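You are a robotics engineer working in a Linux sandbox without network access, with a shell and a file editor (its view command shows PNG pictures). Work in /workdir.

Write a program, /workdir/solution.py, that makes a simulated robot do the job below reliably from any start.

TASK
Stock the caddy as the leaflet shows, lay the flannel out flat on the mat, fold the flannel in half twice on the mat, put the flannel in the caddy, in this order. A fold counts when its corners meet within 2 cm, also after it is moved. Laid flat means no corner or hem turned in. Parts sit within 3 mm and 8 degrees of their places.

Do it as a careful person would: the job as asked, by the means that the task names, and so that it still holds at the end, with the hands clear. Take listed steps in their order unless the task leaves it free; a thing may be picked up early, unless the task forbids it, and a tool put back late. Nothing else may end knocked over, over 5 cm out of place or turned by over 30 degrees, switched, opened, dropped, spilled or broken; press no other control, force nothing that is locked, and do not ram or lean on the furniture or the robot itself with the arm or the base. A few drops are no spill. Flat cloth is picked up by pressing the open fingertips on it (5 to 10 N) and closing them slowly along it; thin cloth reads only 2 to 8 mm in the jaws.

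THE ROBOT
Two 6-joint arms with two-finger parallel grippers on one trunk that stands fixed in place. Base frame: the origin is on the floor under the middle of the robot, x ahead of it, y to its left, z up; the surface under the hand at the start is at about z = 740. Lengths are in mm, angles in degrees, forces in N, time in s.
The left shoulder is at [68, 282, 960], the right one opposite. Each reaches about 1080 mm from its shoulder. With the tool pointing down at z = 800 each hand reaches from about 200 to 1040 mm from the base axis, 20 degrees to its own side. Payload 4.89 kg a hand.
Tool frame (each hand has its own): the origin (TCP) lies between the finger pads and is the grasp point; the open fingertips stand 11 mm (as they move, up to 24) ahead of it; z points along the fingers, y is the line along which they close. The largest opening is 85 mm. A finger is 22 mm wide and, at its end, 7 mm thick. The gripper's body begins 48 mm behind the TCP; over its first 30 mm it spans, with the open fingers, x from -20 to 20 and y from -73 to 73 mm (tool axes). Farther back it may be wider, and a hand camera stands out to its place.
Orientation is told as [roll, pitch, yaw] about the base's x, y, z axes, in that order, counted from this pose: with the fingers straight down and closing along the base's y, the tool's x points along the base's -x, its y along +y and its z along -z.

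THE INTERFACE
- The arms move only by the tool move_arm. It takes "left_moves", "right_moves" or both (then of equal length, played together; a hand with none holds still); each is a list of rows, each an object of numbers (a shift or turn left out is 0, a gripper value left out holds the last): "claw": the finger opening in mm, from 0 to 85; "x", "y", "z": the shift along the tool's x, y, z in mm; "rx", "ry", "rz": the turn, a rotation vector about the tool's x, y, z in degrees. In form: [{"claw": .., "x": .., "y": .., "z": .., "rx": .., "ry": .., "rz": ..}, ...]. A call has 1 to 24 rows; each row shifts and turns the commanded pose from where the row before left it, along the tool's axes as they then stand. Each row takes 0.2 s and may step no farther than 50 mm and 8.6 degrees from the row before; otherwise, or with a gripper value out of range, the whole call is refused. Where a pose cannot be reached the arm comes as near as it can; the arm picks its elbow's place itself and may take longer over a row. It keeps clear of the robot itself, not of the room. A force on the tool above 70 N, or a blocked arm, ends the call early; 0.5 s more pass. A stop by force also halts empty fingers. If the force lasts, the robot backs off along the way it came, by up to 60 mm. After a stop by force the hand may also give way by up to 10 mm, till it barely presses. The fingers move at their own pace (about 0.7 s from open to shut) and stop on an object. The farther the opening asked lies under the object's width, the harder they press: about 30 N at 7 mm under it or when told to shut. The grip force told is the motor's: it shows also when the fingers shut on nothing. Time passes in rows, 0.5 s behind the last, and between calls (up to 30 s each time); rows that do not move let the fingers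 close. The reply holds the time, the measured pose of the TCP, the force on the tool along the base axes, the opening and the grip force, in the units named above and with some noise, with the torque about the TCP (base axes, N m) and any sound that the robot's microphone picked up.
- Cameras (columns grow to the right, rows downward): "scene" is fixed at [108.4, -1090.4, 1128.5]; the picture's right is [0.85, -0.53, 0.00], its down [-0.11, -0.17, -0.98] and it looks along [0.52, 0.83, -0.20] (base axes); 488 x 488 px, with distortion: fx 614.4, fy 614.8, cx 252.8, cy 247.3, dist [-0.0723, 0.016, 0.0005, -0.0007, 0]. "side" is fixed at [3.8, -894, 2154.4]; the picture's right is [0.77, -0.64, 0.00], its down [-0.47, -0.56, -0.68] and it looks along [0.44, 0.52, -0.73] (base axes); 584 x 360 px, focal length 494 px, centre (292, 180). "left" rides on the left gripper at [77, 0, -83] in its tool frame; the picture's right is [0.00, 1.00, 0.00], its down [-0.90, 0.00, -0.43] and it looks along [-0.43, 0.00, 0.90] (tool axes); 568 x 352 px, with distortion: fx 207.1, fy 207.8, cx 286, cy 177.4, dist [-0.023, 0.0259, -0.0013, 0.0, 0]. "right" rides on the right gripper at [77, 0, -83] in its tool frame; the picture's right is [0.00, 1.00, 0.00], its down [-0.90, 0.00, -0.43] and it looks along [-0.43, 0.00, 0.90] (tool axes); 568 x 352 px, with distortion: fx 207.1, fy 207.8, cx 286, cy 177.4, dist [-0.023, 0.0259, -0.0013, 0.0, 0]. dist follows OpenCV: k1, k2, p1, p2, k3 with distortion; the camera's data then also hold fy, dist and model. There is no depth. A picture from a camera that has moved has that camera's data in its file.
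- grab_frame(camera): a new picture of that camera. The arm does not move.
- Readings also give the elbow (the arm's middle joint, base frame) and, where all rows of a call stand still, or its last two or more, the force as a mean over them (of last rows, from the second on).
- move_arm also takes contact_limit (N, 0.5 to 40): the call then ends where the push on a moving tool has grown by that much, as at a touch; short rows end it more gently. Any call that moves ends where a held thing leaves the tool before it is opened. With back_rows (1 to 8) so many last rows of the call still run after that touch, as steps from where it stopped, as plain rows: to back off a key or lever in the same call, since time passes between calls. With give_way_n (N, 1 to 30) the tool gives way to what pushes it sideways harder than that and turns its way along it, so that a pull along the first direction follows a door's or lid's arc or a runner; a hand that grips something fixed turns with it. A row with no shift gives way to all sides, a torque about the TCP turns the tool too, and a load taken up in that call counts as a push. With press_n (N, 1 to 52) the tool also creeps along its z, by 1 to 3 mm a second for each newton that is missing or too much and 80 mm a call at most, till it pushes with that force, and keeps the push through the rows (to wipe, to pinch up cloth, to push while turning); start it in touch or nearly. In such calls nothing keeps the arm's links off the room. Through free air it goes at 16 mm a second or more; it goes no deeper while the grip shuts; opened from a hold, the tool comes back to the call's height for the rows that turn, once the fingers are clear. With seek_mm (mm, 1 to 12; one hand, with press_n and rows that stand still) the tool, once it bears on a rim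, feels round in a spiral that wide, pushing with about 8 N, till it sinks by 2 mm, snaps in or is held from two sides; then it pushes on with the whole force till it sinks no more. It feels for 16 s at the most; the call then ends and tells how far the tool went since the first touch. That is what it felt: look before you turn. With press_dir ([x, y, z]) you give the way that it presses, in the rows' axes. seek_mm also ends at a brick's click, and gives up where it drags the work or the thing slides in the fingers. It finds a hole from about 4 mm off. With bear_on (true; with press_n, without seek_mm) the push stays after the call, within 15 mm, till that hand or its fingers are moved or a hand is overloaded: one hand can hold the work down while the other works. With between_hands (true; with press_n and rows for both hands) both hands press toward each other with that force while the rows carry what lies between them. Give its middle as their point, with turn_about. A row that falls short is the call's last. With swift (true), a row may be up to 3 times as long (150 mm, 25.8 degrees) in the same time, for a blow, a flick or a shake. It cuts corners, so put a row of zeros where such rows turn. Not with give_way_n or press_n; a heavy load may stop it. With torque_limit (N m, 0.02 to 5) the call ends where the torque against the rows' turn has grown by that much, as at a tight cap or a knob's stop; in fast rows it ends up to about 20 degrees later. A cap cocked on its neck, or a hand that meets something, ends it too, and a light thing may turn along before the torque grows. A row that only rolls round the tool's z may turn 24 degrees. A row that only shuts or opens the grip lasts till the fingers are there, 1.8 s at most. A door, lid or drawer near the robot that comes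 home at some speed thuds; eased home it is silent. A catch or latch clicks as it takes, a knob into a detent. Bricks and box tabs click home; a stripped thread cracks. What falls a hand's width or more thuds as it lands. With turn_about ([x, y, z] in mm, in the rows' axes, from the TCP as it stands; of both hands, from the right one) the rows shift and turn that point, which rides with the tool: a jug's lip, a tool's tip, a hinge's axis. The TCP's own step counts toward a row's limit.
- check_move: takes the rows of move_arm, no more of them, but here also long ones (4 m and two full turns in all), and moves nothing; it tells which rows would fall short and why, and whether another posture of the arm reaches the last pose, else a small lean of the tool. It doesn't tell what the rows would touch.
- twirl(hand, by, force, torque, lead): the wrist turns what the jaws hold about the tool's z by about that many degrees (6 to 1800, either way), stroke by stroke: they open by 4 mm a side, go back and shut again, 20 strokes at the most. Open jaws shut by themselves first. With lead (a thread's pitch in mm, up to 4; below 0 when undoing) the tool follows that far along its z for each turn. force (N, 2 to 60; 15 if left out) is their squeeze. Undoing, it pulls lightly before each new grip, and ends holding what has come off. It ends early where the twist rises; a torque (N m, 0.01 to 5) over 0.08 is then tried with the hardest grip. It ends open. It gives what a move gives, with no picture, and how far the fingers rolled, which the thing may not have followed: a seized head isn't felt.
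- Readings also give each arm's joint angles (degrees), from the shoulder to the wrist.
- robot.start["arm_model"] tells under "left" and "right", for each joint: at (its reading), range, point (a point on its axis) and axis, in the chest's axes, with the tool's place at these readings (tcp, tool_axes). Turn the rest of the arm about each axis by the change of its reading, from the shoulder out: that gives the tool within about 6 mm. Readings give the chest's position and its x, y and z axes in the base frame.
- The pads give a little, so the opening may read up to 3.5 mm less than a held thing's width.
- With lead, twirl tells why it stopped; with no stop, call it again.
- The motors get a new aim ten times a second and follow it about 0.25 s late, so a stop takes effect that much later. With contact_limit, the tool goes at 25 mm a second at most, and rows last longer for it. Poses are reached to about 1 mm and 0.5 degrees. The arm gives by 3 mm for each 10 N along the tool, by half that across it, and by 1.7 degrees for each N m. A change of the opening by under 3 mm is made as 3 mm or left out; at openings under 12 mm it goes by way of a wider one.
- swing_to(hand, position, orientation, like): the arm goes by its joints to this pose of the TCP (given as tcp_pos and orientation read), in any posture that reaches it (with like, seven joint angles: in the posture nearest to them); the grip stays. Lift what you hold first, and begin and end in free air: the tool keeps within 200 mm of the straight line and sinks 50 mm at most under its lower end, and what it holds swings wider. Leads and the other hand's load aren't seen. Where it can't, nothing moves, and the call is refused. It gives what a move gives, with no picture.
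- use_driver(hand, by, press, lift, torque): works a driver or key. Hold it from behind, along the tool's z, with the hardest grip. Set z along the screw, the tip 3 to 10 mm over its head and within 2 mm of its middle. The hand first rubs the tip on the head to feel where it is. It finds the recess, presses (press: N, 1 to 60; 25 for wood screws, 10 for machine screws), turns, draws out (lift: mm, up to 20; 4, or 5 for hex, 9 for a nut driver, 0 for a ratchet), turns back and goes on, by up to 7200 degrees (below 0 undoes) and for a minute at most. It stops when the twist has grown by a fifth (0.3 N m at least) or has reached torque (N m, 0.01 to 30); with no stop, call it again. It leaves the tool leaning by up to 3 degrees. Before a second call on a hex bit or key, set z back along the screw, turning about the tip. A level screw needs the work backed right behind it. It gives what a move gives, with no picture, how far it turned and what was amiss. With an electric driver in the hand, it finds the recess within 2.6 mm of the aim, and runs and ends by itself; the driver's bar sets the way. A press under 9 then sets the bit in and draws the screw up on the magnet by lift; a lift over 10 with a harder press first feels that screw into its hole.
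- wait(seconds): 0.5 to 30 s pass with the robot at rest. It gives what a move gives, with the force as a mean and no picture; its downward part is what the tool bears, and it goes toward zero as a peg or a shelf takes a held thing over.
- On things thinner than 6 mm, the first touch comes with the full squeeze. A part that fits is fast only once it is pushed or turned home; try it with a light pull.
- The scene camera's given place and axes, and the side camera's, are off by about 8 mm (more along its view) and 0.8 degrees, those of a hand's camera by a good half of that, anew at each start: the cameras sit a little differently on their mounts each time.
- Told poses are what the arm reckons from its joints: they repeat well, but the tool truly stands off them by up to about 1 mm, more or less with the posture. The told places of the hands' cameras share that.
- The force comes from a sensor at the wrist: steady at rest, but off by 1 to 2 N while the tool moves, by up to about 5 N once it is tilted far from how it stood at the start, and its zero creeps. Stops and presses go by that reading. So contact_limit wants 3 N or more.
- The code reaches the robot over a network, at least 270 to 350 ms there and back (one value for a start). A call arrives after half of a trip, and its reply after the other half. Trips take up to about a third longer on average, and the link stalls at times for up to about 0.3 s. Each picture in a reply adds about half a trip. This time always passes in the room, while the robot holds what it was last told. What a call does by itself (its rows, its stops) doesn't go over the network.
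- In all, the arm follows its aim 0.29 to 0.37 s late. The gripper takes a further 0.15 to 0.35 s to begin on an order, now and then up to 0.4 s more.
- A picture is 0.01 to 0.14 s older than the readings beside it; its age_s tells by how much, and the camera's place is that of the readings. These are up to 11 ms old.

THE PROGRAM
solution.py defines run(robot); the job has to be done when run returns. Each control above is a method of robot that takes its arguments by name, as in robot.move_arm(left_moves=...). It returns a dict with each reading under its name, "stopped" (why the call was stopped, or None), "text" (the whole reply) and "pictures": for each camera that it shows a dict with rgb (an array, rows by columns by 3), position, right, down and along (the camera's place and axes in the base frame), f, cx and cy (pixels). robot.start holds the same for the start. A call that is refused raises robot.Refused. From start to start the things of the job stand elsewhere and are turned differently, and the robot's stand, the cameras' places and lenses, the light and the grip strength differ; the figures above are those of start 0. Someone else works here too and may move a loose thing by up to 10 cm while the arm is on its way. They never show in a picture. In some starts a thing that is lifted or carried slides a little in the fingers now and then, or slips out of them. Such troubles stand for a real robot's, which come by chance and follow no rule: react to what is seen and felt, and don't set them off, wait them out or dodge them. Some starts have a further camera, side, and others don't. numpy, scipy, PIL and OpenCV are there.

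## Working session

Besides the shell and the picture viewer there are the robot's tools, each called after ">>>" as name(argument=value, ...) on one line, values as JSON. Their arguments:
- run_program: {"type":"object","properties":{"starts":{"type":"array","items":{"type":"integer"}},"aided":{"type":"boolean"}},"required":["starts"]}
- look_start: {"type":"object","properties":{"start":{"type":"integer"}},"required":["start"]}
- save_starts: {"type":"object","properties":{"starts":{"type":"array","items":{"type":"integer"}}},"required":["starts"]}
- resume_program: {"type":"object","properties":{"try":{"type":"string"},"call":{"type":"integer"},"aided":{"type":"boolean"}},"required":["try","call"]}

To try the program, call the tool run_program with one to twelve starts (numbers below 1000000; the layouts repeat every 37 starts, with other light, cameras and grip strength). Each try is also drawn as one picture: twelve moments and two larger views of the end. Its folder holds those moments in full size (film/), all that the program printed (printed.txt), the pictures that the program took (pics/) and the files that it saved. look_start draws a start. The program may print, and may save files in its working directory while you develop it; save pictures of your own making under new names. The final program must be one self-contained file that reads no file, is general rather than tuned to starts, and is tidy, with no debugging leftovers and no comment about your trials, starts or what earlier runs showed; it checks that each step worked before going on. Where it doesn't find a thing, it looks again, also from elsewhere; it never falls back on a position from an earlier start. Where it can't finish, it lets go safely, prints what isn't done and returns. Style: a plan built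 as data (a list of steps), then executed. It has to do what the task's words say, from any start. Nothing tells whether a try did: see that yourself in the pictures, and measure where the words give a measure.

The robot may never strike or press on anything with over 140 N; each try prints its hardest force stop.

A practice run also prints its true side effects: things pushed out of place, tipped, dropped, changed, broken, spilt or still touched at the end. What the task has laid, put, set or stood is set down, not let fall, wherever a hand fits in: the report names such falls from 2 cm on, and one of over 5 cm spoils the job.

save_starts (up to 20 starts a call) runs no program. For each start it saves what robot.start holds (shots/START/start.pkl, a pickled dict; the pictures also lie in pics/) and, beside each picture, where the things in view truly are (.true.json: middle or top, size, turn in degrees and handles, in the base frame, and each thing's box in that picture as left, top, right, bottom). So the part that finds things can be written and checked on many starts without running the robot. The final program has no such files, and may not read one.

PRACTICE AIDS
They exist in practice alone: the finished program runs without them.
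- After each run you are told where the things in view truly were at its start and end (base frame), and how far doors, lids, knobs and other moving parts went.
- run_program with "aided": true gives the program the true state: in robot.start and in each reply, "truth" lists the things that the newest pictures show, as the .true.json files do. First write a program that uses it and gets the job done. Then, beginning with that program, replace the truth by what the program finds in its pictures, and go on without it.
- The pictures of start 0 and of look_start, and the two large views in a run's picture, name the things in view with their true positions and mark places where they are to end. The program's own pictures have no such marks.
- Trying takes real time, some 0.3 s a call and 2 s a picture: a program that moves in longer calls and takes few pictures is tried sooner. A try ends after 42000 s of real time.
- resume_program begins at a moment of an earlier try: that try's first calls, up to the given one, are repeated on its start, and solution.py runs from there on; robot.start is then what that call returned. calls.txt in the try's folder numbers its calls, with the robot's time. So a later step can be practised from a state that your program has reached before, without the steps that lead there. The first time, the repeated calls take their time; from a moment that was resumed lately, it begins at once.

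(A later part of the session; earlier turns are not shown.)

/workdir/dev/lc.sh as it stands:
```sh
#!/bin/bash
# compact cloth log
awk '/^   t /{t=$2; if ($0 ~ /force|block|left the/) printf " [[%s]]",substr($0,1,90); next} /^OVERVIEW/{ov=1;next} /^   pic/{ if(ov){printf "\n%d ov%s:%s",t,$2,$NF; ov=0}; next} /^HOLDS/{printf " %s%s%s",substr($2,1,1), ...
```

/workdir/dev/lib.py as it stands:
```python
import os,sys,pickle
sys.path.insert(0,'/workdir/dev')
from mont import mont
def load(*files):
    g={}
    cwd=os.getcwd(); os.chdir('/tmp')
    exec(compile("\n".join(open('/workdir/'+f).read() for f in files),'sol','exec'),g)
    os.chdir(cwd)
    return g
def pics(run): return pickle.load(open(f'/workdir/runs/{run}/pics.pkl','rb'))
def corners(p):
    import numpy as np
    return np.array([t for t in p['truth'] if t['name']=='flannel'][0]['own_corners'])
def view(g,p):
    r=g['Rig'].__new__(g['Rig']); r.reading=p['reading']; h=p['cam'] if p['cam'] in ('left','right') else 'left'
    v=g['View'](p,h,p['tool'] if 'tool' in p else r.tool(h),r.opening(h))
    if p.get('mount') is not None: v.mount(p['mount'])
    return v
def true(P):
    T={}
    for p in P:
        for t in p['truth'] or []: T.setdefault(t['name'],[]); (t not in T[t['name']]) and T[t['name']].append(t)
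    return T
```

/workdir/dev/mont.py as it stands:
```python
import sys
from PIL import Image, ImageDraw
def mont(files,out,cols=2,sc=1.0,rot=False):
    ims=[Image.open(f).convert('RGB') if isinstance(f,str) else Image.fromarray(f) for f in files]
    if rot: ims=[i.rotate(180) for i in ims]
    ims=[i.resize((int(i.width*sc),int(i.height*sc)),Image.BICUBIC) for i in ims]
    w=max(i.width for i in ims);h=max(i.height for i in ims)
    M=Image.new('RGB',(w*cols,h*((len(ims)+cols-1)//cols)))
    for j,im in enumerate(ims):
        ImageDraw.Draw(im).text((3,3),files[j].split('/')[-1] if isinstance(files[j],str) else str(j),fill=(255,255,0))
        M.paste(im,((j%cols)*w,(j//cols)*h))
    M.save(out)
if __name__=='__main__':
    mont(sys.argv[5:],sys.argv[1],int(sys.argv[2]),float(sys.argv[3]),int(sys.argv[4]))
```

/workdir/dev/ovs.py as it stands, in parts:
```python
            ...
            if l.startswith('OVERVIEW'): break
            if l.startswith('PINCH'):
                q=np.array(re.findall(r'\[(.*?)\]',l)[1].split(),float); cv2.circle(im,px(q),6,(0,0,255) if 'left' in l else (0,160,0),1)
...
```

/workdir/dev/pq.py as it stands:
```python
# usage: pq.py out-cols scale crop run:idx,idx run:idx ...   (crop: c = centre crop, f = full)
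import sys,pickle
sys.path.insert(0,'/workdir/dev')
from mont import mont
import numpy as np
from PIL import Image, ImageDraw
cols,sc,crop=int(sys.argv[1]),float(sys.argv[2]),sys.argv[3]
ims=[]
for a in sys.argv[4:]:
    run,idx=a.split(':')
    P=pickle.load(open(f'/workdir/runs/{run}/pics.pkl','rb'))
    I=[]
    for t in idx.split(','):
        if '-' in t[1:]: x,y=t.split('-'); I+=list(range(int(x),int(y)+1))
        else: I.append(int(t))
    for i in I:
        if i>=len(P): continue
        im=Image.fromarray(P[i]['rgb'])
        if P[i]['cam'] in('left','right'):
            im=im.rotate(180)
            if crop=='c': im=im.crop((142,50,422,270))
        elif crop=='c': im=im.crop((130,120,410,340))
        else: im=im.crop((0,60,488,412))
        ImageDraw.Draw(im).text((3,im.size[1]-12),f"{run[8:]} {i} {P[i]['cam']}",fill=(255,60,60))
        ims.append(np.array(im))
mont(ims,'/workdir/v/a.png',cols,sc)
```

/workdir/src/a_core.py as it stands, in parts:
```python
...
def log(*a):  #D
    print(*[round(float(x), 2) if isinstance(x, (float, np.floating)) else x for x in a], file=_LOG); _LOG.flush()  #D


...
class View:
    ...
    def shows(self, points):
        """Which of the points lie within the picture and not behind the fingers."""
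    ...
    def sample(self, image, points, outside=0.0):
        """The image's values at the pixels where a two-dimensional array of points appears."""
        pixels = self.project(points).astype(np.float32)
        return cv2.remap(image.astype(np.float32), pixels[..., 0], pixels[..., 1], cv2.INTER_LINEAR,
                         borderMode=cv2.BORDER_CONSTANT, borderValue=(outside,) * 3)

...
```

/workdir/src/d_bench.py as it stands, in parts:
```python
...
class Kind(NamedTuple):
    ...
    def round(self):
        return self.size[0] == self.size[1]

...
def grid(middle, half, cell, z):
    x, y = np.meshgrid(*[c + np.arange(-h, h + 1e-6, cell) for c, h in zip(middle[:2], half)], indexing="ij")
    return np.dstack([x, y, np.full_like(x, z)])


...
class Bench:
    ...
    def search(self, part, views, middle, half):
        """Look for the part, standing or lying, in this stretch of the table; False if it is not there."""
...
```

```bash
cd /workdir; sed -i "s/if l.startswith('PINCH'):/if l.startswith('PINCH '):/" dev/ovs.py; cd dev; python t44.py 038 0 3 5 8 9 18 2>&1 | cut -c1-220; grep -n "pic" ../runs/038_start18/log.txt | sed -n 34,60p | cut -c1-150
```

```text
== 0 sq-true [[13, -3], [3, -2], [8, 6], [11, -13]]
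   34 [[647, 115, 0], [870, 127, 1], [854, 434, 10], [634, 426, 0]] [756, 137, 82] [759, 414, 82] [139, 140, 121, 150]
   35 [[591, 305, 9], [600, 297, 3], [905, 314, 18], [897, 359, 0]] [611, 302, 146] [886, 318, 148] [139, 144, 132, 154]
   36 [[586, 273, 6], [599, 275, 5], [910, 278, 0], [900, 306, 5]] [621, 132, 4] [895, 148, 6] [145, 144, 130, 157]
   38 [[586, 273, 6], [599, 276, 5], [911, 278, 0], [901, 306, 3]]
== 3 sq-true [[3, -2], [6, -5], [12, 9], [4, -9]]
   34 [[647, 20, 9], [863, 24, 3], [849, 328, 1], [632, 327, 8]] [754, 35, 81] [757, 313, 81] [131, 135, 123, 147]
   35 [[595, 221, 14], [602, 208, 6], [900, 226, 21], [899, 260, 1]] [611, 205, 145] [887, 218, 148] [133, 140, 129, 154]
   36 [[595, 175, 9], [599, 175, 0], [906, 175, 5], [905, 206, 5]] [619, 35, 4] [894, 48, 6] [142, 141, 127, 157]
   38 [[592, 161, 9], [598, 174, 0], [904, 175, 8], [900, 207, 6]]
== 5 sq-true [[11, 2], [3, -1], [11, 5], [11, -17]]
   27 [[633, 124, 0], [845, 116, 0], [852, 428, 0], [640, 439, 0]] [753, 137, 81] [764, 412, 81] [146, 124, 121, 151]
   28 [[604, 297, 3], [594, 298, 19], [902, 327, 28], [908, 362, 1]] [610, 304, 145] [886, 318, 149] [143, 128, 123, 157]
   29 [[596, 289, 0], [592, 260, 0], [903, 251, 4], [913, 304, 0]] [619, 134, 5] [894, 148, 8] [156, 129, 103, 157]
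   31 [[596, 288, 0], [592, 261, 0], [902, 251, 5], [913, 304, 0]]
== 8 sq-true [[-1, 1], [8, -1], [11, 8], [-1, -5]]
   32 [[690, 210, 0], [901, 207, 0], [908, 516, 0], [692, 520, 7]] [803, 228, 85] [814, 505, 85] [143, 131, 127, 147]
   33 [[664, 361, 0], [645, 373, 11], [943, 425, 30], [956, 459, 3]] [659, 402, 145] [936, 419, 148] [151, 138, 119, 153]
   34 [[663, 360, 0], [639, 362, 5], [930, 354, 1], [960, 404, 9]] [668, 234, 5] [945, 249, 6] [126, 131, 106, 156]
   36 [[663, 360, 0], [639, 361, 5], [930, 354, 1], [960, 404, 9]]
== 9 sq-true [[15, 8], [9, -5], [11, 1], [20, 8]]
   31 [[635, 24, 0], [854, 31, 6], [847, 341, 9], [632, 334, 9]] [762, 44, 81] [757, 322, 81] [153, 120, 117, 145]
   32 [[609, 177, 2], [600, 184, 25], [899, 197, 24], [904, 251, 2]] [611, 206, 147] [888, 218, 150] [148, 125, 129, 153]
   33 [[606, 179, 0], [597, 161, 0], [900, 173, 0], [908, 201, 6]] [619, 35, 5] [897, 48, 9] [144, 127, 125, 153]
   35 [[606, 179, 0], [597, 161, 0], [900, 173, 0], [908, 201, 6]]
== 18 sq-true [[-21, -19], [6, 6], [8, 3], [8, 5]]
   39 [[634, 60, 0], [840, 32, -2], [865, 341, 0], [650, 367, 7]] [746, 57, 81] [757, 342, 82] [139, 127, 136, 134]
   40 [[619, 229, 17], [589, 229, 20], [895, 272, 16], [913, 285, 6]] [610, 255, 144] [896, 268, 149] [131, 129, 133, 145]
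   41 [[613, 215, 5], [588, 211, 3], [881, 204, 2], [915, 243, 11]] [619, 83, 4] [905, 99, 7] [131, 131, 108, 144]
   43 [[613, 215, 5], [588, 211, 3], [881, 204, 2], [915, 243, 12]]
186:   pic 33 right [[598, 354, 756], [608, 65, 743], [898, 35, 744], [904, 350, 743]] 761.0 0.97
190:   pic 34 left [[598, 354, 756], [608, 65, 743], [898, 35, 744], [904, 350, 743]] 761.0 0.97
194:   pic 35 left [[595, 355, 753], [608, 65, 743], [898, 35, 744], [904, 350, 743]] 761.0 0.98
197:   pic 36 left [[595, 355, 753], [608, 65, 743], [898, 35, 744], [904, 350, 743]] 761.0 0.98
200:   pic 37 right [[595, 355, 753], [608, 65, 743], [898, 35, 744], [904, 350, 743]] 761.0 0.98
201:   pic 38 left [[595, 355, 753], [608, 65, 743], [898, 35, 744], [904, 350, 743]] 761.0 0.98
213:   pic 39 left [[650, 367, 750], [634, 60, 743], [840, 32, 741], [865, 341, 743]] 837.0 0.69
215:   pic 40 scene [[913, 285, 749], [619, 229, 760], [589, 229, 763], [895, 272, 759]] 903.0 0.11
217:   pic 41 left [[915, 243, 754], [613, 215, 748], [588, 211, 746], [881, 204, 745]] 766.0 0.5
218:   pic 42 right [[915, 243, 754], [613, 215, 748], [588, 211, 746], [881, 204, 745]] 766.0 0.5
223:   pic 43 left [[915, 243, 755], [613, 215, 748], [588, 211, 746], [881, 204, 745]] 766.0 0.52
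229:   pic 44 left [[915, 243, 754], [613, 215, 748], [588, 211, 746], [881, 204, 745]] 766.0 0.52
230:   pic 45 right [[915, 243, 754], [613, 215, 748], [588, 211, 746], [881, 204, 745]] 766.0 0.52
233:   pic 46 left [[915, 243, 754], [613, 215, 748], [588, 211, 746], [881, 204, 745]] 766.0 0.52
237:   pic 47 left [[900, 255, 755], [627, 227, 744], [588, 211, 746], [881, 207, 746]] 764.0 0.5
240:   pic 48 right [[900, 255, 755], [627, 227, 744], [588, 211, 746], [881, 207, 746]] 764.0 0.5
244:   pic 49 right [[901, 240, 755], [630, 220, 743], [589, 203, 745], [877, 197, 745]] 765.0 0.47
246:   pic 50 left [[881, 240, 757], [648, 230, 743], [604, 199, 745], [864, 196, 745]] 825.0 0.41
248:   pic 51 scene [[833, 233, 753], [797, 206, 761], [712, 150, 743], [801, 147, 760]] 907.0 0.14
250:   pic 52 left [[767, 232, 765], [753, 223, 752], [712, 149, 743], [791, 141, 759]] 787.0 0.26
251:   pic 53 right [[767, 232, 765], [753, 223, 752], [712, 149, 743], [791, 141, 759]] 788.0 0.26
256:   pic 54 left [[764, 235, 764], [753, 223, 750], [712, 149, 743], [791, 141, 759]] 783.0 0.29
259:   pic 55 left [[764, 234, 765], [753, 223, 751], [712, 149, 743], [791, 141, 759]] 784.0 0.29
263:   pic 56 left [[755, 249, 762], [750, 222, 755], [712, 149, 744], [791, 141, 759]] 828.0 0.21
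265:   pic 57 scene [[830, 22, 864], [810, -31, 829], [807, -177, 747], [854, -149, 795]] 970.0 0.15
267:   pic 58 left [[791, 16, 766], [799, -41, 752], [784, -172, 747], [822, -154, 780]] 811.0 0.27
268:   pic 59 right [[791, 16, 766], [799, -41, 752], [784, -172, 747], [822, -154, 780]] 811.0 0.27
```

```bash
cd /workdir/dev; python pq.py 3 1.0 f 038_start18:36,37,38,39,40,41,42,43,44
```

```text
(no output)
```

View /workdir/v/a.png

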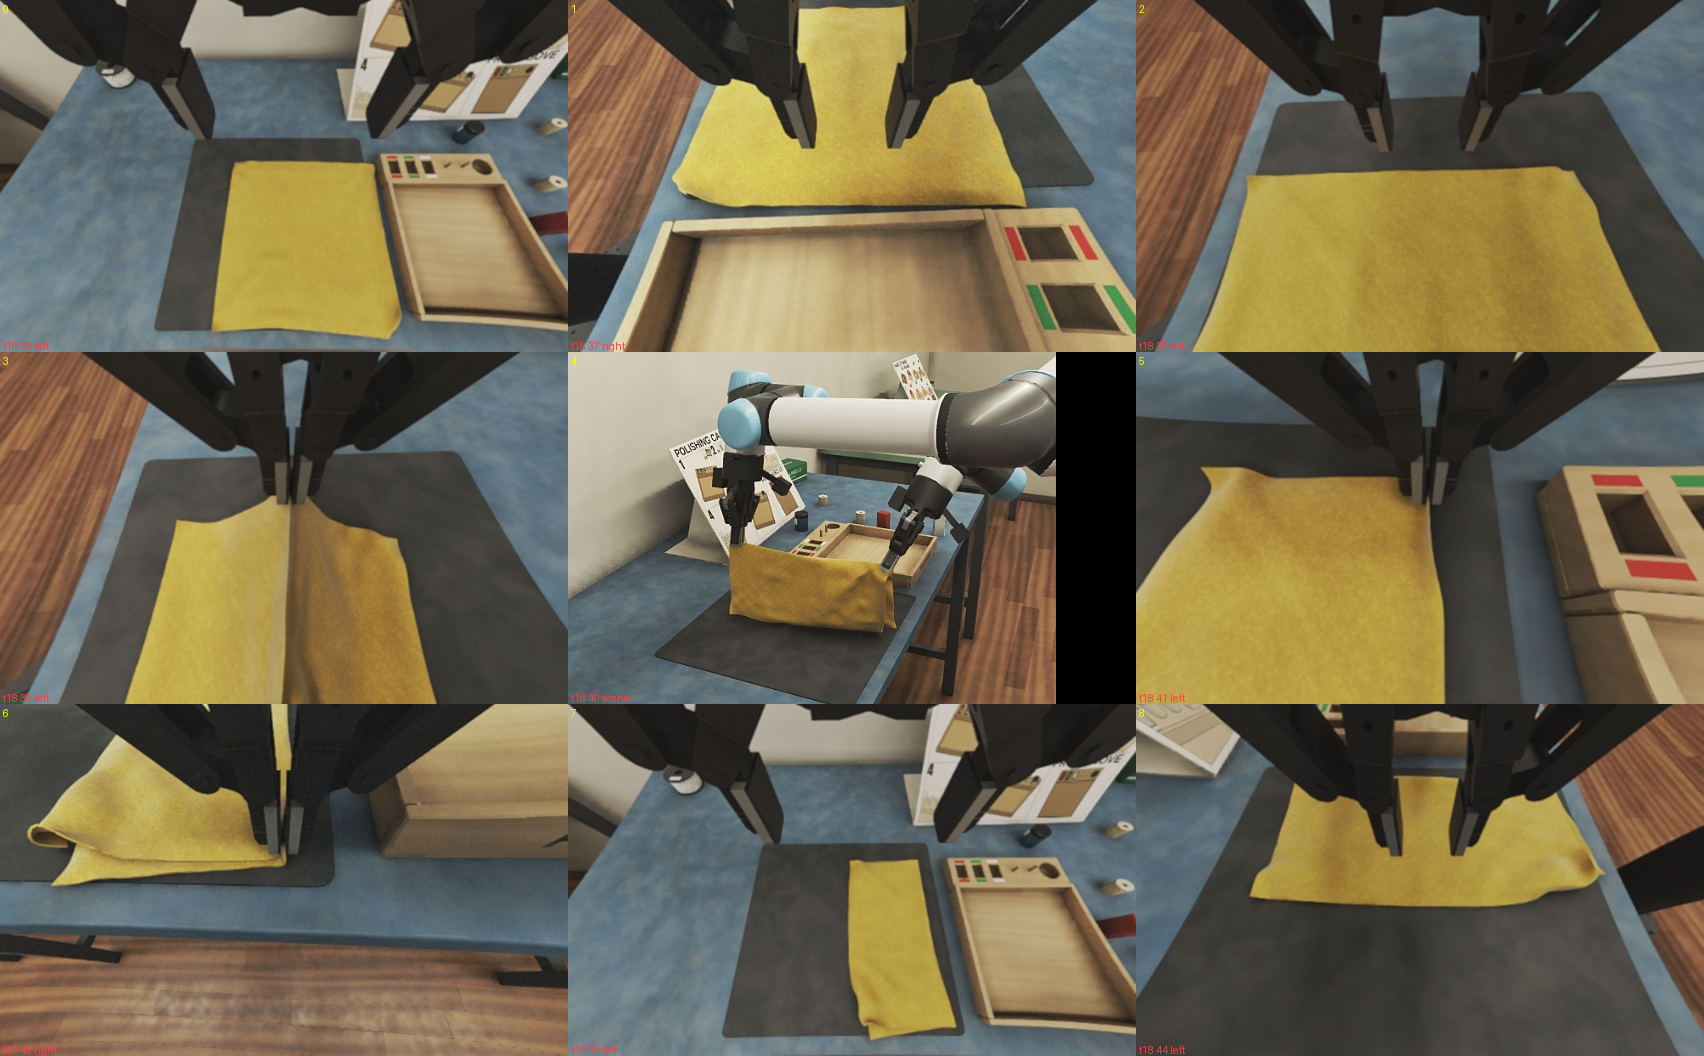

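```bash
cd /workdir/dev; cat lib.py | head -40; cat > t45.py <<'EOF'
from lib import *
import numpy as np, cv2, re
g=load('src/a_core.py','src/b_fit.py','src/d_bench.py','src/c_see.py'); globals().update(g)
ims=[]
for r,i in [a.split(':') for a in sys.argv[1:]]:
    P=pics(r); p=P[int(i)]; v=view(g,p); c=corners(p)
    pts=grid(c.mean(0),(180,180),0.65,745.)
    im=v.sample(v.rgb,pts)[::-1,::-1]
    y=cv2.GaussianBlur(im[...,0]+im[...,1],(0,0),2.5); m=(im[...,1]-im[...,2])>40
    lo,hi=np.percentile(y[m],[3,99])
    o=np.clip((y-lo)/(hi-lo)*255,0,255).astype(np.uint8)
    ims.append(np.dstack([o]*3))
mont(ims,'/workdir/v/a.png',3,1.0)
EOF
for s in 0 3 5 8 9; do ./../dev/lc.sh 2>/dev/null; done >/dev/null 2>&1; cd ..; for s in 0 3 5 8 9; do echo == $s; dev/lc.sh 038_start$s 150 | grep -E "ov[0-9]+:0\.(8|9)"; done
```

```text
import os,sys,pickle
sys.path.insert(0,'/workdir/dev')
from mont import mont
def load(*files):
    g={}
    cwd=os.getcwd(); os.chdir('/tmp')
    exec(compile("\n".join(open('/workdir/'+f).read() for f in files),'sol','exec'),g)
    os.chdir(cwd)
    return g
def pics(run): return pickle.load(open(f'/workdir/runs/{run}/pics.pkl','rb'))
def corners(p):
    import numpy as np
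    return np.array([t for t in p['truth'] if t['name']=='flannel'][0]['own_corners'])
def view(g,p):
    r=g['Rig'].__new__(g['Rig']); r.reading=p['reading']; h=p['cam'] if p['cam'] in ('left','right') else 'left'
    v=g['View'](p,h,p['tool'] if 'tool' in p else r.tool(h),r.opening(h))
    if p.get('mount') is not None: v.mount(p['mount'])
    return v
def true(P):
    T={}
    for p in P:
        for t in p['truth'] or []: T.setdefault(t['name'],[]); (t not in T[t['name']]) and T[t['name']].append(t)
    return T
== 0
218 ov18:0.96 iron
234 ov21:0.96 FLAT? 0.98 [306.5 315.8 311. 295.6] 9.01 [1. 2.3 9. 4.6] hem304/0.98 r2.5 l2.5 flingL298
287 ov28:0.92 iron
304 ov31:0.92 FLAT? 0.95 [303.4 317. 291.9 295.1] 8.42 [0.8 4.6 7.5 7.9] r2.9 l2.9
== 3
221 ov21:0.9 FLAT? 0.93 [307.4 295.2 305.8 288.7] 11.93 [ 2.5 11.2 11.9 0.7] hem288/0.93 r2.4 l2.8 flingS285
277 ov28:0.93 iron
295 ov31:0.95 FLAT? 0.97 [306.5 313.4 307.5 298. ] 14.77 [ 0.6 8.1 14.8 2.2] r2.4 l2.8
== 5
214 ov17:0.9 FLAT? 0.93 [308.5 306.9 283. 295.3] 10.59 [ 1.6 10.4 10.5 9.3] hem307/0.93 r2.2 l3.0 flingS293
266 ov24:0.89 FLAT? 0.91 [290.8 321.7 288.9 286.4] 16.95 [ 0.1 6.8 16.9 4.8] r3.0 l3.0
== 8
176 ov15:0.93 FLAT? 0.98 [310.9 318.5 304.7 296.8] 17.12 [ 1. 11.3 17.1 4. ] hem312/0.98 H2.1 r2.1 l2.8 flingS280
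245 ov26:0.93 iron
261 ov29:0.95 FLAT? 0.99 [310.7 312.5 312. 302.1] 12.88 [ 2.2 10. 12.9 2.7] r3.7 l2.8
== 9
273 ov23:0.91 iron iron
302 ov28:0.91 FLAT? 0.94 [297.1 316. 291.5 294.4] 13.46 [1.2 7.9 4.7 0.8] r2.4 l2.9
```

```bash
cd /workdir/dev; python t45.py 038_start0:18 038_start0:31 038_start3:31 038_start5:24 038_start8:29 038_start9:28
```

```text
(no output)
```

View /workdir/v/a.png

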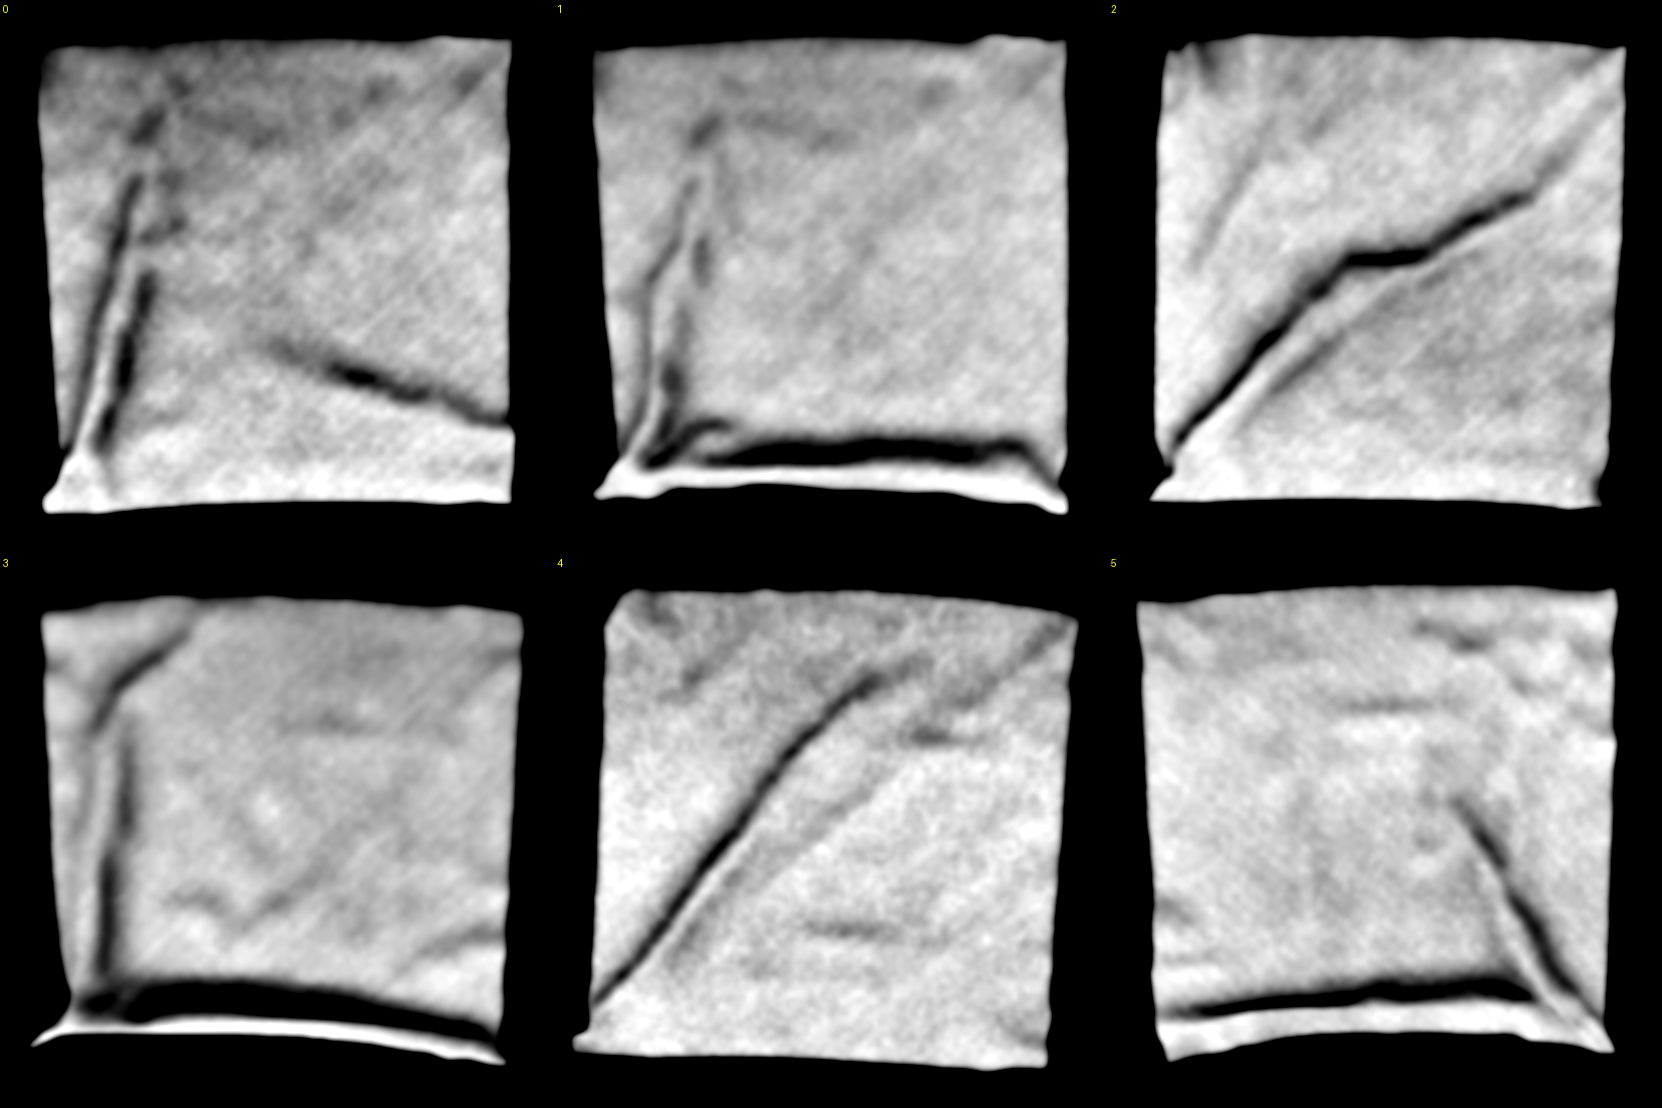

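```bash
cd /workdir; for s in 0 1 3 5 6 8 9 13 14 15 18 24; do echo -n "$s: "; dev/lc.sh 038_start$s 400 | awk '{ if (prev ~ /edge[0-9]/) printf "%s ", $2; prev=$0}'; echo; done
```

```text
0: ov11:0.69 
1: ov14:0.54 
3: ov10:0.67 
5: ov10:0.75 
6: ov13:0.67 
8: ov8:0.69 
9: ov12:0.68 
13: ov8:0.51 ov11:0.23 ov19:0.74 
14: ov12:0.7 
15: ov27:0.4 
18: ov10:0.54 
24: ov19:0.66 
```

```bash
cd /workdir/dev; python pq.py 4 0.75 f 038_start0:11 038_start1:14 038_start3:10 038_start5:10 038_start6:13 038_start8:8 038_start9:12 038_start13:19 038_start14:12 038_start15:27 038_start18:10 038_start24:19
```

```text
(no output)
```

View /workdir/v/a.png

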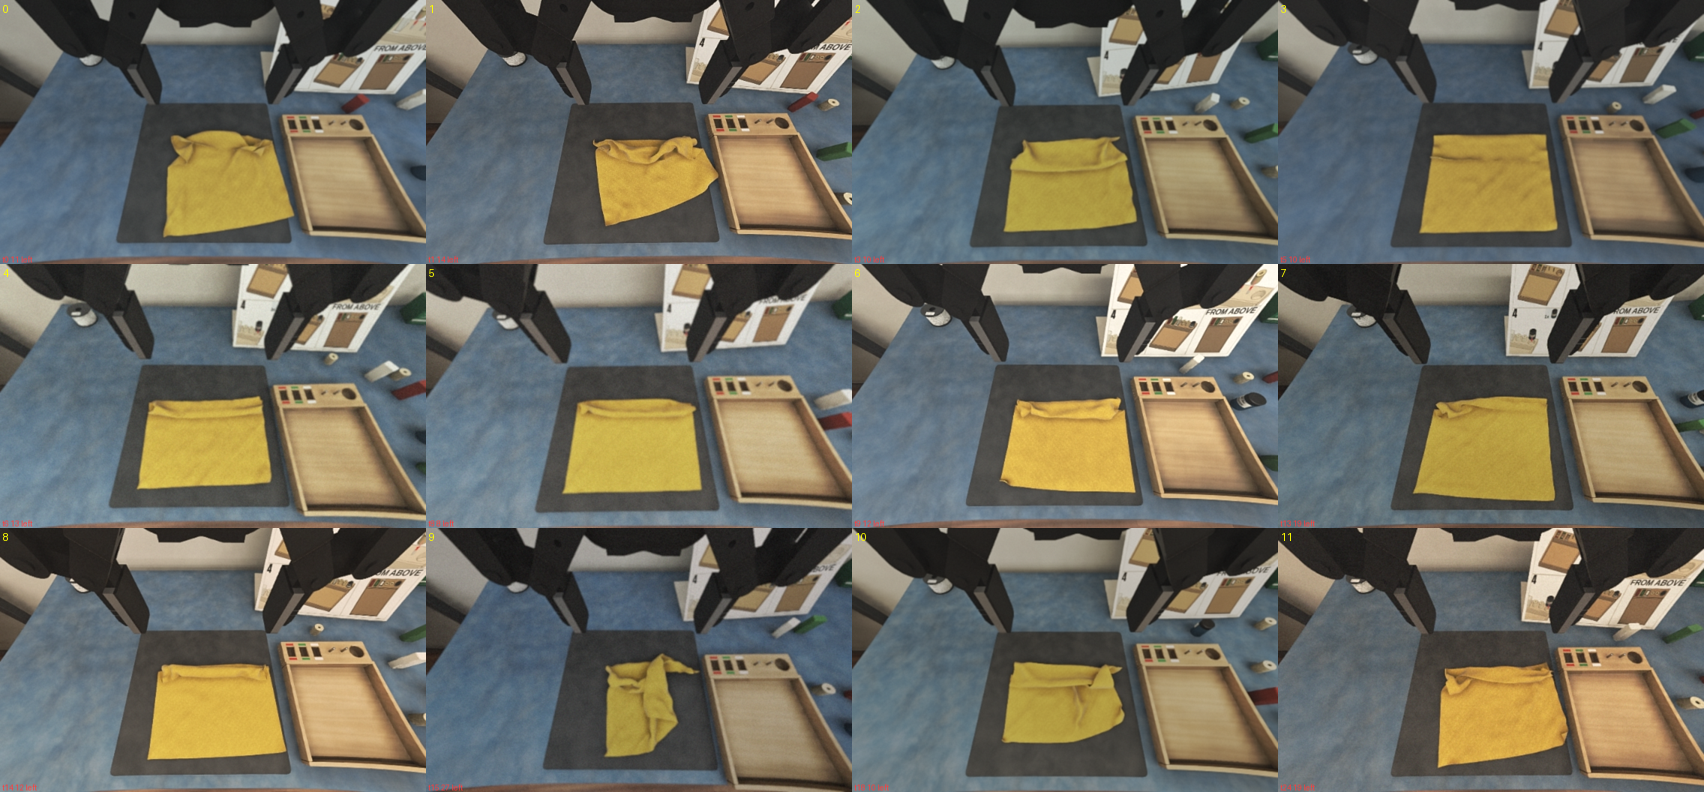

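```bash
cd /workdir/dev; cat > t46.py <<'EOF'
from lib import *
import numpy as np, cv2, re
g=load('src/a_core.py','src/b_fit.py','src/d_bench.py','src/c_see.py'); globals().update(g)
ims=[]
for s in (0,1,3,5,6,8,9,13,14,15,18,24):
    r=f'038_start{s}'; P=pics(r); L=open(f'../runs/{r}/log.txt').read()
    cal=eval(re.search(r'calibration \S+ (\[.*\])',L).group(1)); m=np.array(cal[12:15]); x0=m[0]-188
    res=[]
    for p in P:
        if p['cam']=='scene': continue
        v=view(g,p)
        if v.position[0]>x0-20+5 or v.position[2]>1000: continue
        pts=grid((x0-20,v.position[1]),(30,60),0.5,740.)
        ok=v.shows(pts).all(0)
        if ok.sum()<40: continue
        t=v.sample(v.tones,pts)[:,ok]; b=np.median(t[...,1]-t[...,0],axis=1); l=np.median(t[...,2],axis=1)
        xs=pts[:,0,0]-x0
        d=np.gradient(ndimage.gaussian_filter1d(l,1)); db=np.gradient(ndimage.gaussian_filter1d(b,1))
        res.append((int(v.position[0]-x0),int(v.position[2]-740),round(float(xs[np.abs(d[:85]).argmax()]),1),round(float(xs[db[:85].argmax()]),1)))
        if len(res)==1: ims.append(np.clip(v.sample(v.rgb,grid((x0-20,v.position[1]),(40,60),0.33,740.))[::-1,::-1],0,255).astype(np.uint8))
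    print(s,m,res[:5])
mont(ims,'/workdir/v/a.png',4,1.0)
EOF
python t46.py; cat ../shots/0/pics/*scene.true.json | python -c "
import json,sys
d=json.load(sys.stdin); print([ (t['name']) for t in (d if isinstance(d,list) else d.get('things',d))])"
```

```text
0 [783.1 303.6   0. ] [(-37, 191, -26.0, -27.5), (-27, 121, -25.0, -26.0), (-30, 114, -25.5, -27.0), (-28, 181, -25.0, -26.5), (-30, 175, -25.5, -26.5)]
1 [831.4 303.7  -0.1] [(-16, 189, -24.0, -25.0), (-57, 60, -43.0, -34.5), (-63, 56, -30.5, -38.0), (-55, 112, -26.0, -31.5)]
3 [783.1 205.4  -0.2] [(-20, 186, -26.5, -28.0), (-31, 190, -25.0, -26.0), (-32, 115, -27.5, -27.0), (-27, 118, -26.5, -26.0), (-33, 114, -27.5, -28.5)]
5 [782.  304.7  -0. ] [(-44, 190, -27.5, -29.5), (-58, 56, -36.0, -36.0), (-68, 58, -28.0, -39.5), (-32, 189, -27.0, -28.0), (-22, 181, -26.0, -26.5)]
6 [782.4 353.5  -0.1] [(-15, 188, -25.0, -26.0), (-29, 184, -25.0, -26.0), (-30, 108, -25.0, -26.5), (-20, 116, -24.5, -25.5), (-30, 111, -25.5, -26.5)]
8 [832.3 404.2   0.1] [(-34, 187, -25.0, -26.5), (-30, 108, -25.0, -26.0), (-31, 113, -25.0, -26.0), (-30, 168, -25.0, -26.0), (-30, 175, -24.5, -26.0)]
9 [783.8 205.5  -0.2] [(-42, 183, -25.5, -27.5), (-87, 181, -34.5, -35.0), (-33, 179, -28.0, -29.0), (-16, 185, -24.0, -25.0), (-38, 106, -28.5, -30.5)]
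13 [832.1 254.9  -0.1] [(-109, 189, -27.5, -37.0)]
14 [783.8 402.6  -0. ] [(-40, 184, -26.0, -28.0), (-58, 57, -35.5, -35.5), (-57, 57, -43.0, -36.0), (-48, 110, -26.0, -30.5)]
15 [832.8 403.9  -0.1] []
18 [783.3 254.6   0.1] [(-23, 110, -27.0, -26.5), (-27, 105, -26.5, -27.5), (-22, 173, -34.0, -26.5), (-27, 167, -26.0, -27.5), (-35, 177, -26.5, -28.0)]
24 [832.5 353.3  -0. ] [(-63, 179, -26.0, -30.0)]
['red compound stick', 'green compound stick', 'white compound stick', 'felt drum', 'felt drum', 'polish pot', 'flannel', 'mat', 'caddy', 'polishing caddy']
```

View /workdir/v/a.png

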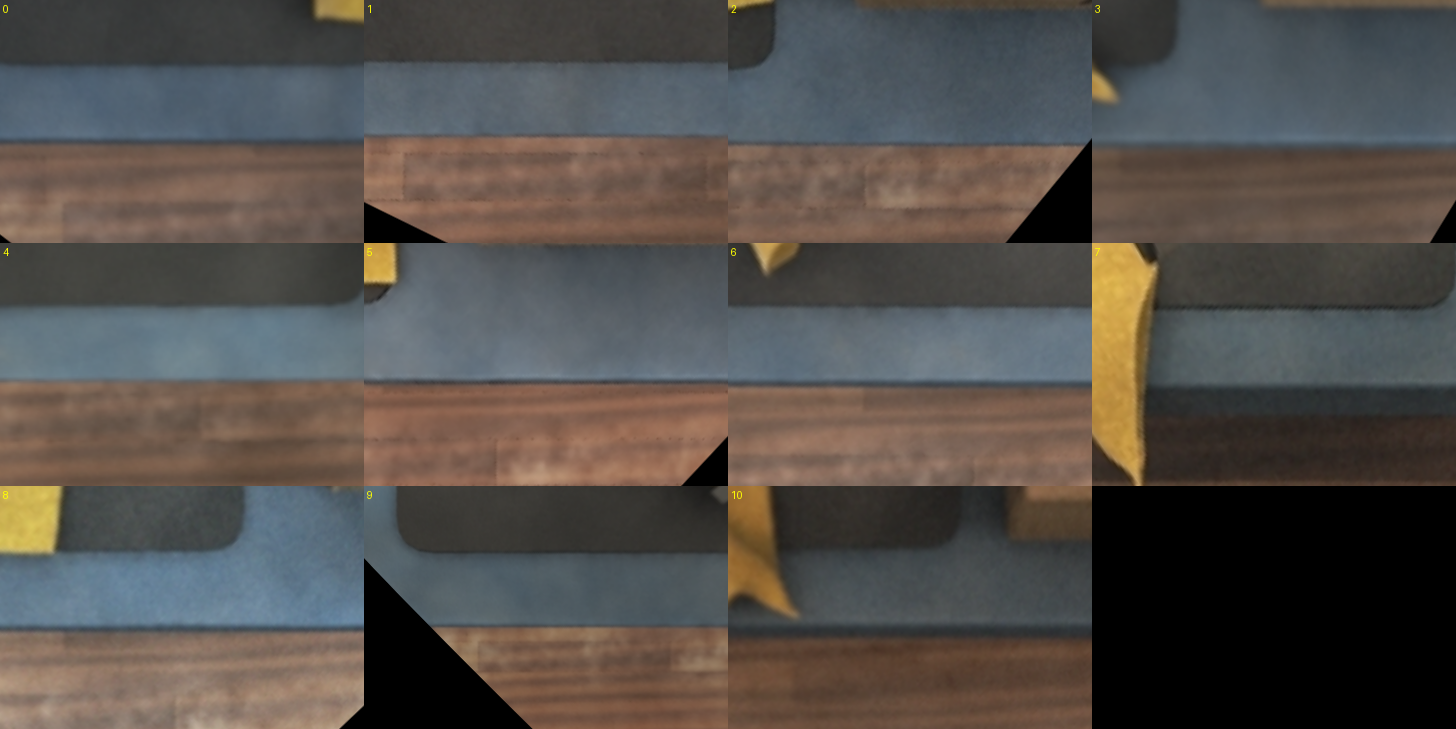

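```bash
cd /workdir; cat dev/t41.py; for s in 8 5; do grep -n -B3 -A3 "LAY edge" runs/038_start$s/log.txt | cut -c1-100 | head -3; grep -c . runs/038_start$s/calls.txt; done; sed -n 38,60p runs/038_start8/calls.txt | cut -c1-120; grep -n "^   t \|pic" runs/038_start8/log.txt | awk '{print $3,$2}' | tr '\n' ';' | cut -c1-900; grep -n "def placed" -A6 src/b_fit.py; grep -n "class Block" -A25 src/b_fit.py; grep -n PARKED src/e_stock.py | head -2
```

```text
from mock import *
exec(open('/workdir/dev/states.py').read(),g); exec(open('/workdir/dev/'+sys.argv[1]).read(),g); g['where']=lambda: print(traceback.format_exc())
Tip.refound=lambda s,o: s; Edge.refound=lambda s,o: s
for cxy in [(813,-40),(813,60),(763,-140)]:
  for var in eval(sys.argv[2]):
    V=g['V']; V.update(zip(g['KEYS'],g['VARIANTS'][var]))
    print(cxy,var); rig=MockRig(); b=bench(*cxy); f=Folder(rig,b); f.flings=0
    P=lambda x,y: f.on_mat(x,y)[:2]
    Q=lambda *c: poly([P(*p) for p in c])
    outs=[]; f.outline=lambda h,s,half: outs.pop(0) if half>100 else None
    rig.q['left']=leant_to_reach("left", f.on_mat(150,180, 345), 0.0); rig.q['right']=CLEAR.copy(); rig.aim=dict(rig.q)
    outs[:]=[Q((15,30),(200,150),(300,315),(130,220)),Q((10,20),(225,240),(10,455)),Q((10,20),(275,195),(225,240),(10,455))]
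    f.open_up(Q((110,110),(250,150),(260,260),(140,250))); f.draw_over_edge()
    c=np.array([P(15,15),P(325,15),P(325,325),P(15,325)])
    outs[:]=[Q((15,15),(325,15),(325,325),(15,325))]*3+[Q((10,12),(320,28),(312,185),(2,170)),Q((28,22),(183,22),(183,180),(28,180))]
    f.overview(); f.take_near_hem(c); f.draw_over_edge(); f.overview(); f.fling(c)
    for k,h in ((0, "right"), (3, "left"), (2, "left"), (1, "left")):
        f.iron(Tip(c[k],45+90*k),h)
        if h=='right': f.go({'right':[CLEAR]})
    f.overview()
    f.stow(f.fold_again(f.fold_once(c))); show(rig); print('   t',round(rig.reading['t']))
59-   t 106.9 w 19 n 3   L [ 590.2  520.1 1097.4    8.3    0.3   89.7] F[-0.3 -1.  -0.3] o2.3 g5.9 R
60-   t 108.5 w 20 n 3   L [ 590.2  527.  1097.5    8.3    0.1   89.7] F[ 0.3 -3.3 -0.9] o2.3 g6.1 R
61-STRETCH 297.14 [0.0, 0.2, 0.9, 3.0]
173
81-   t 150.7 w 12 n 3   L [ 540.9  428.1 1098.6    7.9   -0.3   90.1] F[ 0.1 -1.3  0. ] o3.0 g2.3 R
82-   t 152.2 w 12 n 3   L [ 541.2  435.1 1098.5    7.9   -0.3   90.1] F[ 0.1 -2.9  0.3] o3.0 g1.6 R
83-STRETCH 303.04 [0.2, 0.0, 0.2, 0.4, 0.9, 0.8, 1.1, 0.8, 1.3, 2.3]
171
38 96.4 s move_arm
39 102.1 s move_arm
40 103.7 s move_arm
41 105.3 s move_arm
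42 106.9 s move_arm
43 108.5 s move_arm
44 112.2 s move_arm
45 115.8 s move_arm
46 117.3 s move_arm
47 118.7 s move_arm
48 122.5 s move_arm
49 122.9 s grab_frame
50 127.1 s move_arm
51 127.4 s grab_frame
52 127.9 s grab_frame
53 129.7 s move_arm
54 138.3 s move_arm
55 139.6 s move_arm
56 141.2 s move_arm
57 150.0 s move_arm
58 151.2 s move_arm
59 154.3 s move_arm
60 155.9 s move_arm
2.8 t;5.5 t;0 pic;10.1 t;1 pic;12.4 t;16.4 t;17.6 t;22.0 t;26.4 t;30.8 t;33.7 t;2 pic;36.6 t;3 pic;38.8 t;47.0 t;48.2 t;52.4 t;54.0 t;55.6 t;57.1 t;60.6 t;65.4 t;66.8 t;4 pic;70.9 t;5 pic;74.1 t;77.3 t;78.5 t;81.1 t;6 pic;84.8 t;7 pic;87.0 t;95.1 t;96.4 t;102.1 t;103.7 t;105.3 t;106.9 t;108.5 t;112.2 t;115.8 t;117.3 t;118.7 t;122.5 t;8 pic;127.1 t;9 pic;10 pic;129.7 t;138.3 t;139.6 t;141.2 t;150.0 t;151.2 t;154.3 t;155.9 t;157.5 t;159.1 t;161.1 t;164.1 t;11 pic;12 pic;169.8 t;171.3 t;13 pic;14 pic;176.4 t;15 pic;182.0 t;16 pic;17 pic;184.7 t;193.9 t;195.1 t;18 pic;19 pic;198.0 t;201.2 t;20 pic;21 pic;203.9 t;208.4 t;209.7 t;211.3 t;219.2 t;220.4 t;223.6 t;225.2 t;226.8 t;228.4 t;230.4 t;233.4 t;22 pic;23 pic;239.3 t;240.8 t;24 pic;25 pic;245.1 t;26 pic;249.1 t;27 pic;252.6 t;256.2 t;257.8 t;28 pic;261.1 t;29 pic;266.6 t;30 pic;31 pic;269.3 t;277.5 t;278.6 t;280.2 t;288.6 t;289.9 t;291.7 
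43:def placed(points, place):
44-    """Plane points given in a thing's own frame, in the base frame."""
45-    return place[:2] + np.asarray(points, float) @ np.array([heading(place[2]), heading(place[2] + 90)])
46-
47-
48-class Block(NamedTuple):
49-    """The room that a thing takes up: an upright box, grown sideways by the rounding."""
48:class Block(NamedTuple):
49-    """The room that a thing takes up: an upright box, grown sideways by the rounding."""
50-    place: np.ndarray
51-    size: tuple
52-    top: float
53-    rounding: float = 0.0
54-    bottom: float = 0.0
55-
56-    def local(self, points):
57-        return (points[..., :2] - self.place[:2]) @ np.array([heading(self.place[2]), heading(self.place[2] + 90)]).T
58-
59-    def gap(self, points):
60-        """How far the points lie outside its footprint (negative inside)."""
61-        beyond = np.abs(self.local(points)) - np.array(self.size) / 2
62-        return norm(np.maximum(beyond, 0)) + np.minimum(beyond.max(axis=-1), 0) - self.rounding
63-
64-    def hides(self, eye, points):
65-        half = np.array(self.size) / 2 + self.rounding
66-        start = np.concatenate([self.local(points), points[..., 2:]], axis=-1)
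67-        ray = at_height(self.local(eye), eye[2]) - start + 1e-6
68-        low, high = (np.array([*-half, self.bottom]) - start) / ray, (np.array([*half, self.top - 0.5]) - start) / ray
69-        return np.maximum(np.minimum(low, high).max(axis=-1), 0) < np.maximum(low, high).min(axis=-1)
70-
71-
72-def in_sight(view, points, blocks):
73-    shown = view.shows(points)
118:PARKED = {"left": pose((640, 480, 1000)), "right": pose((640, -420, 1000))}
166:        if norm(self.rig.aim[other] - PARKED[other]) > 10:
```

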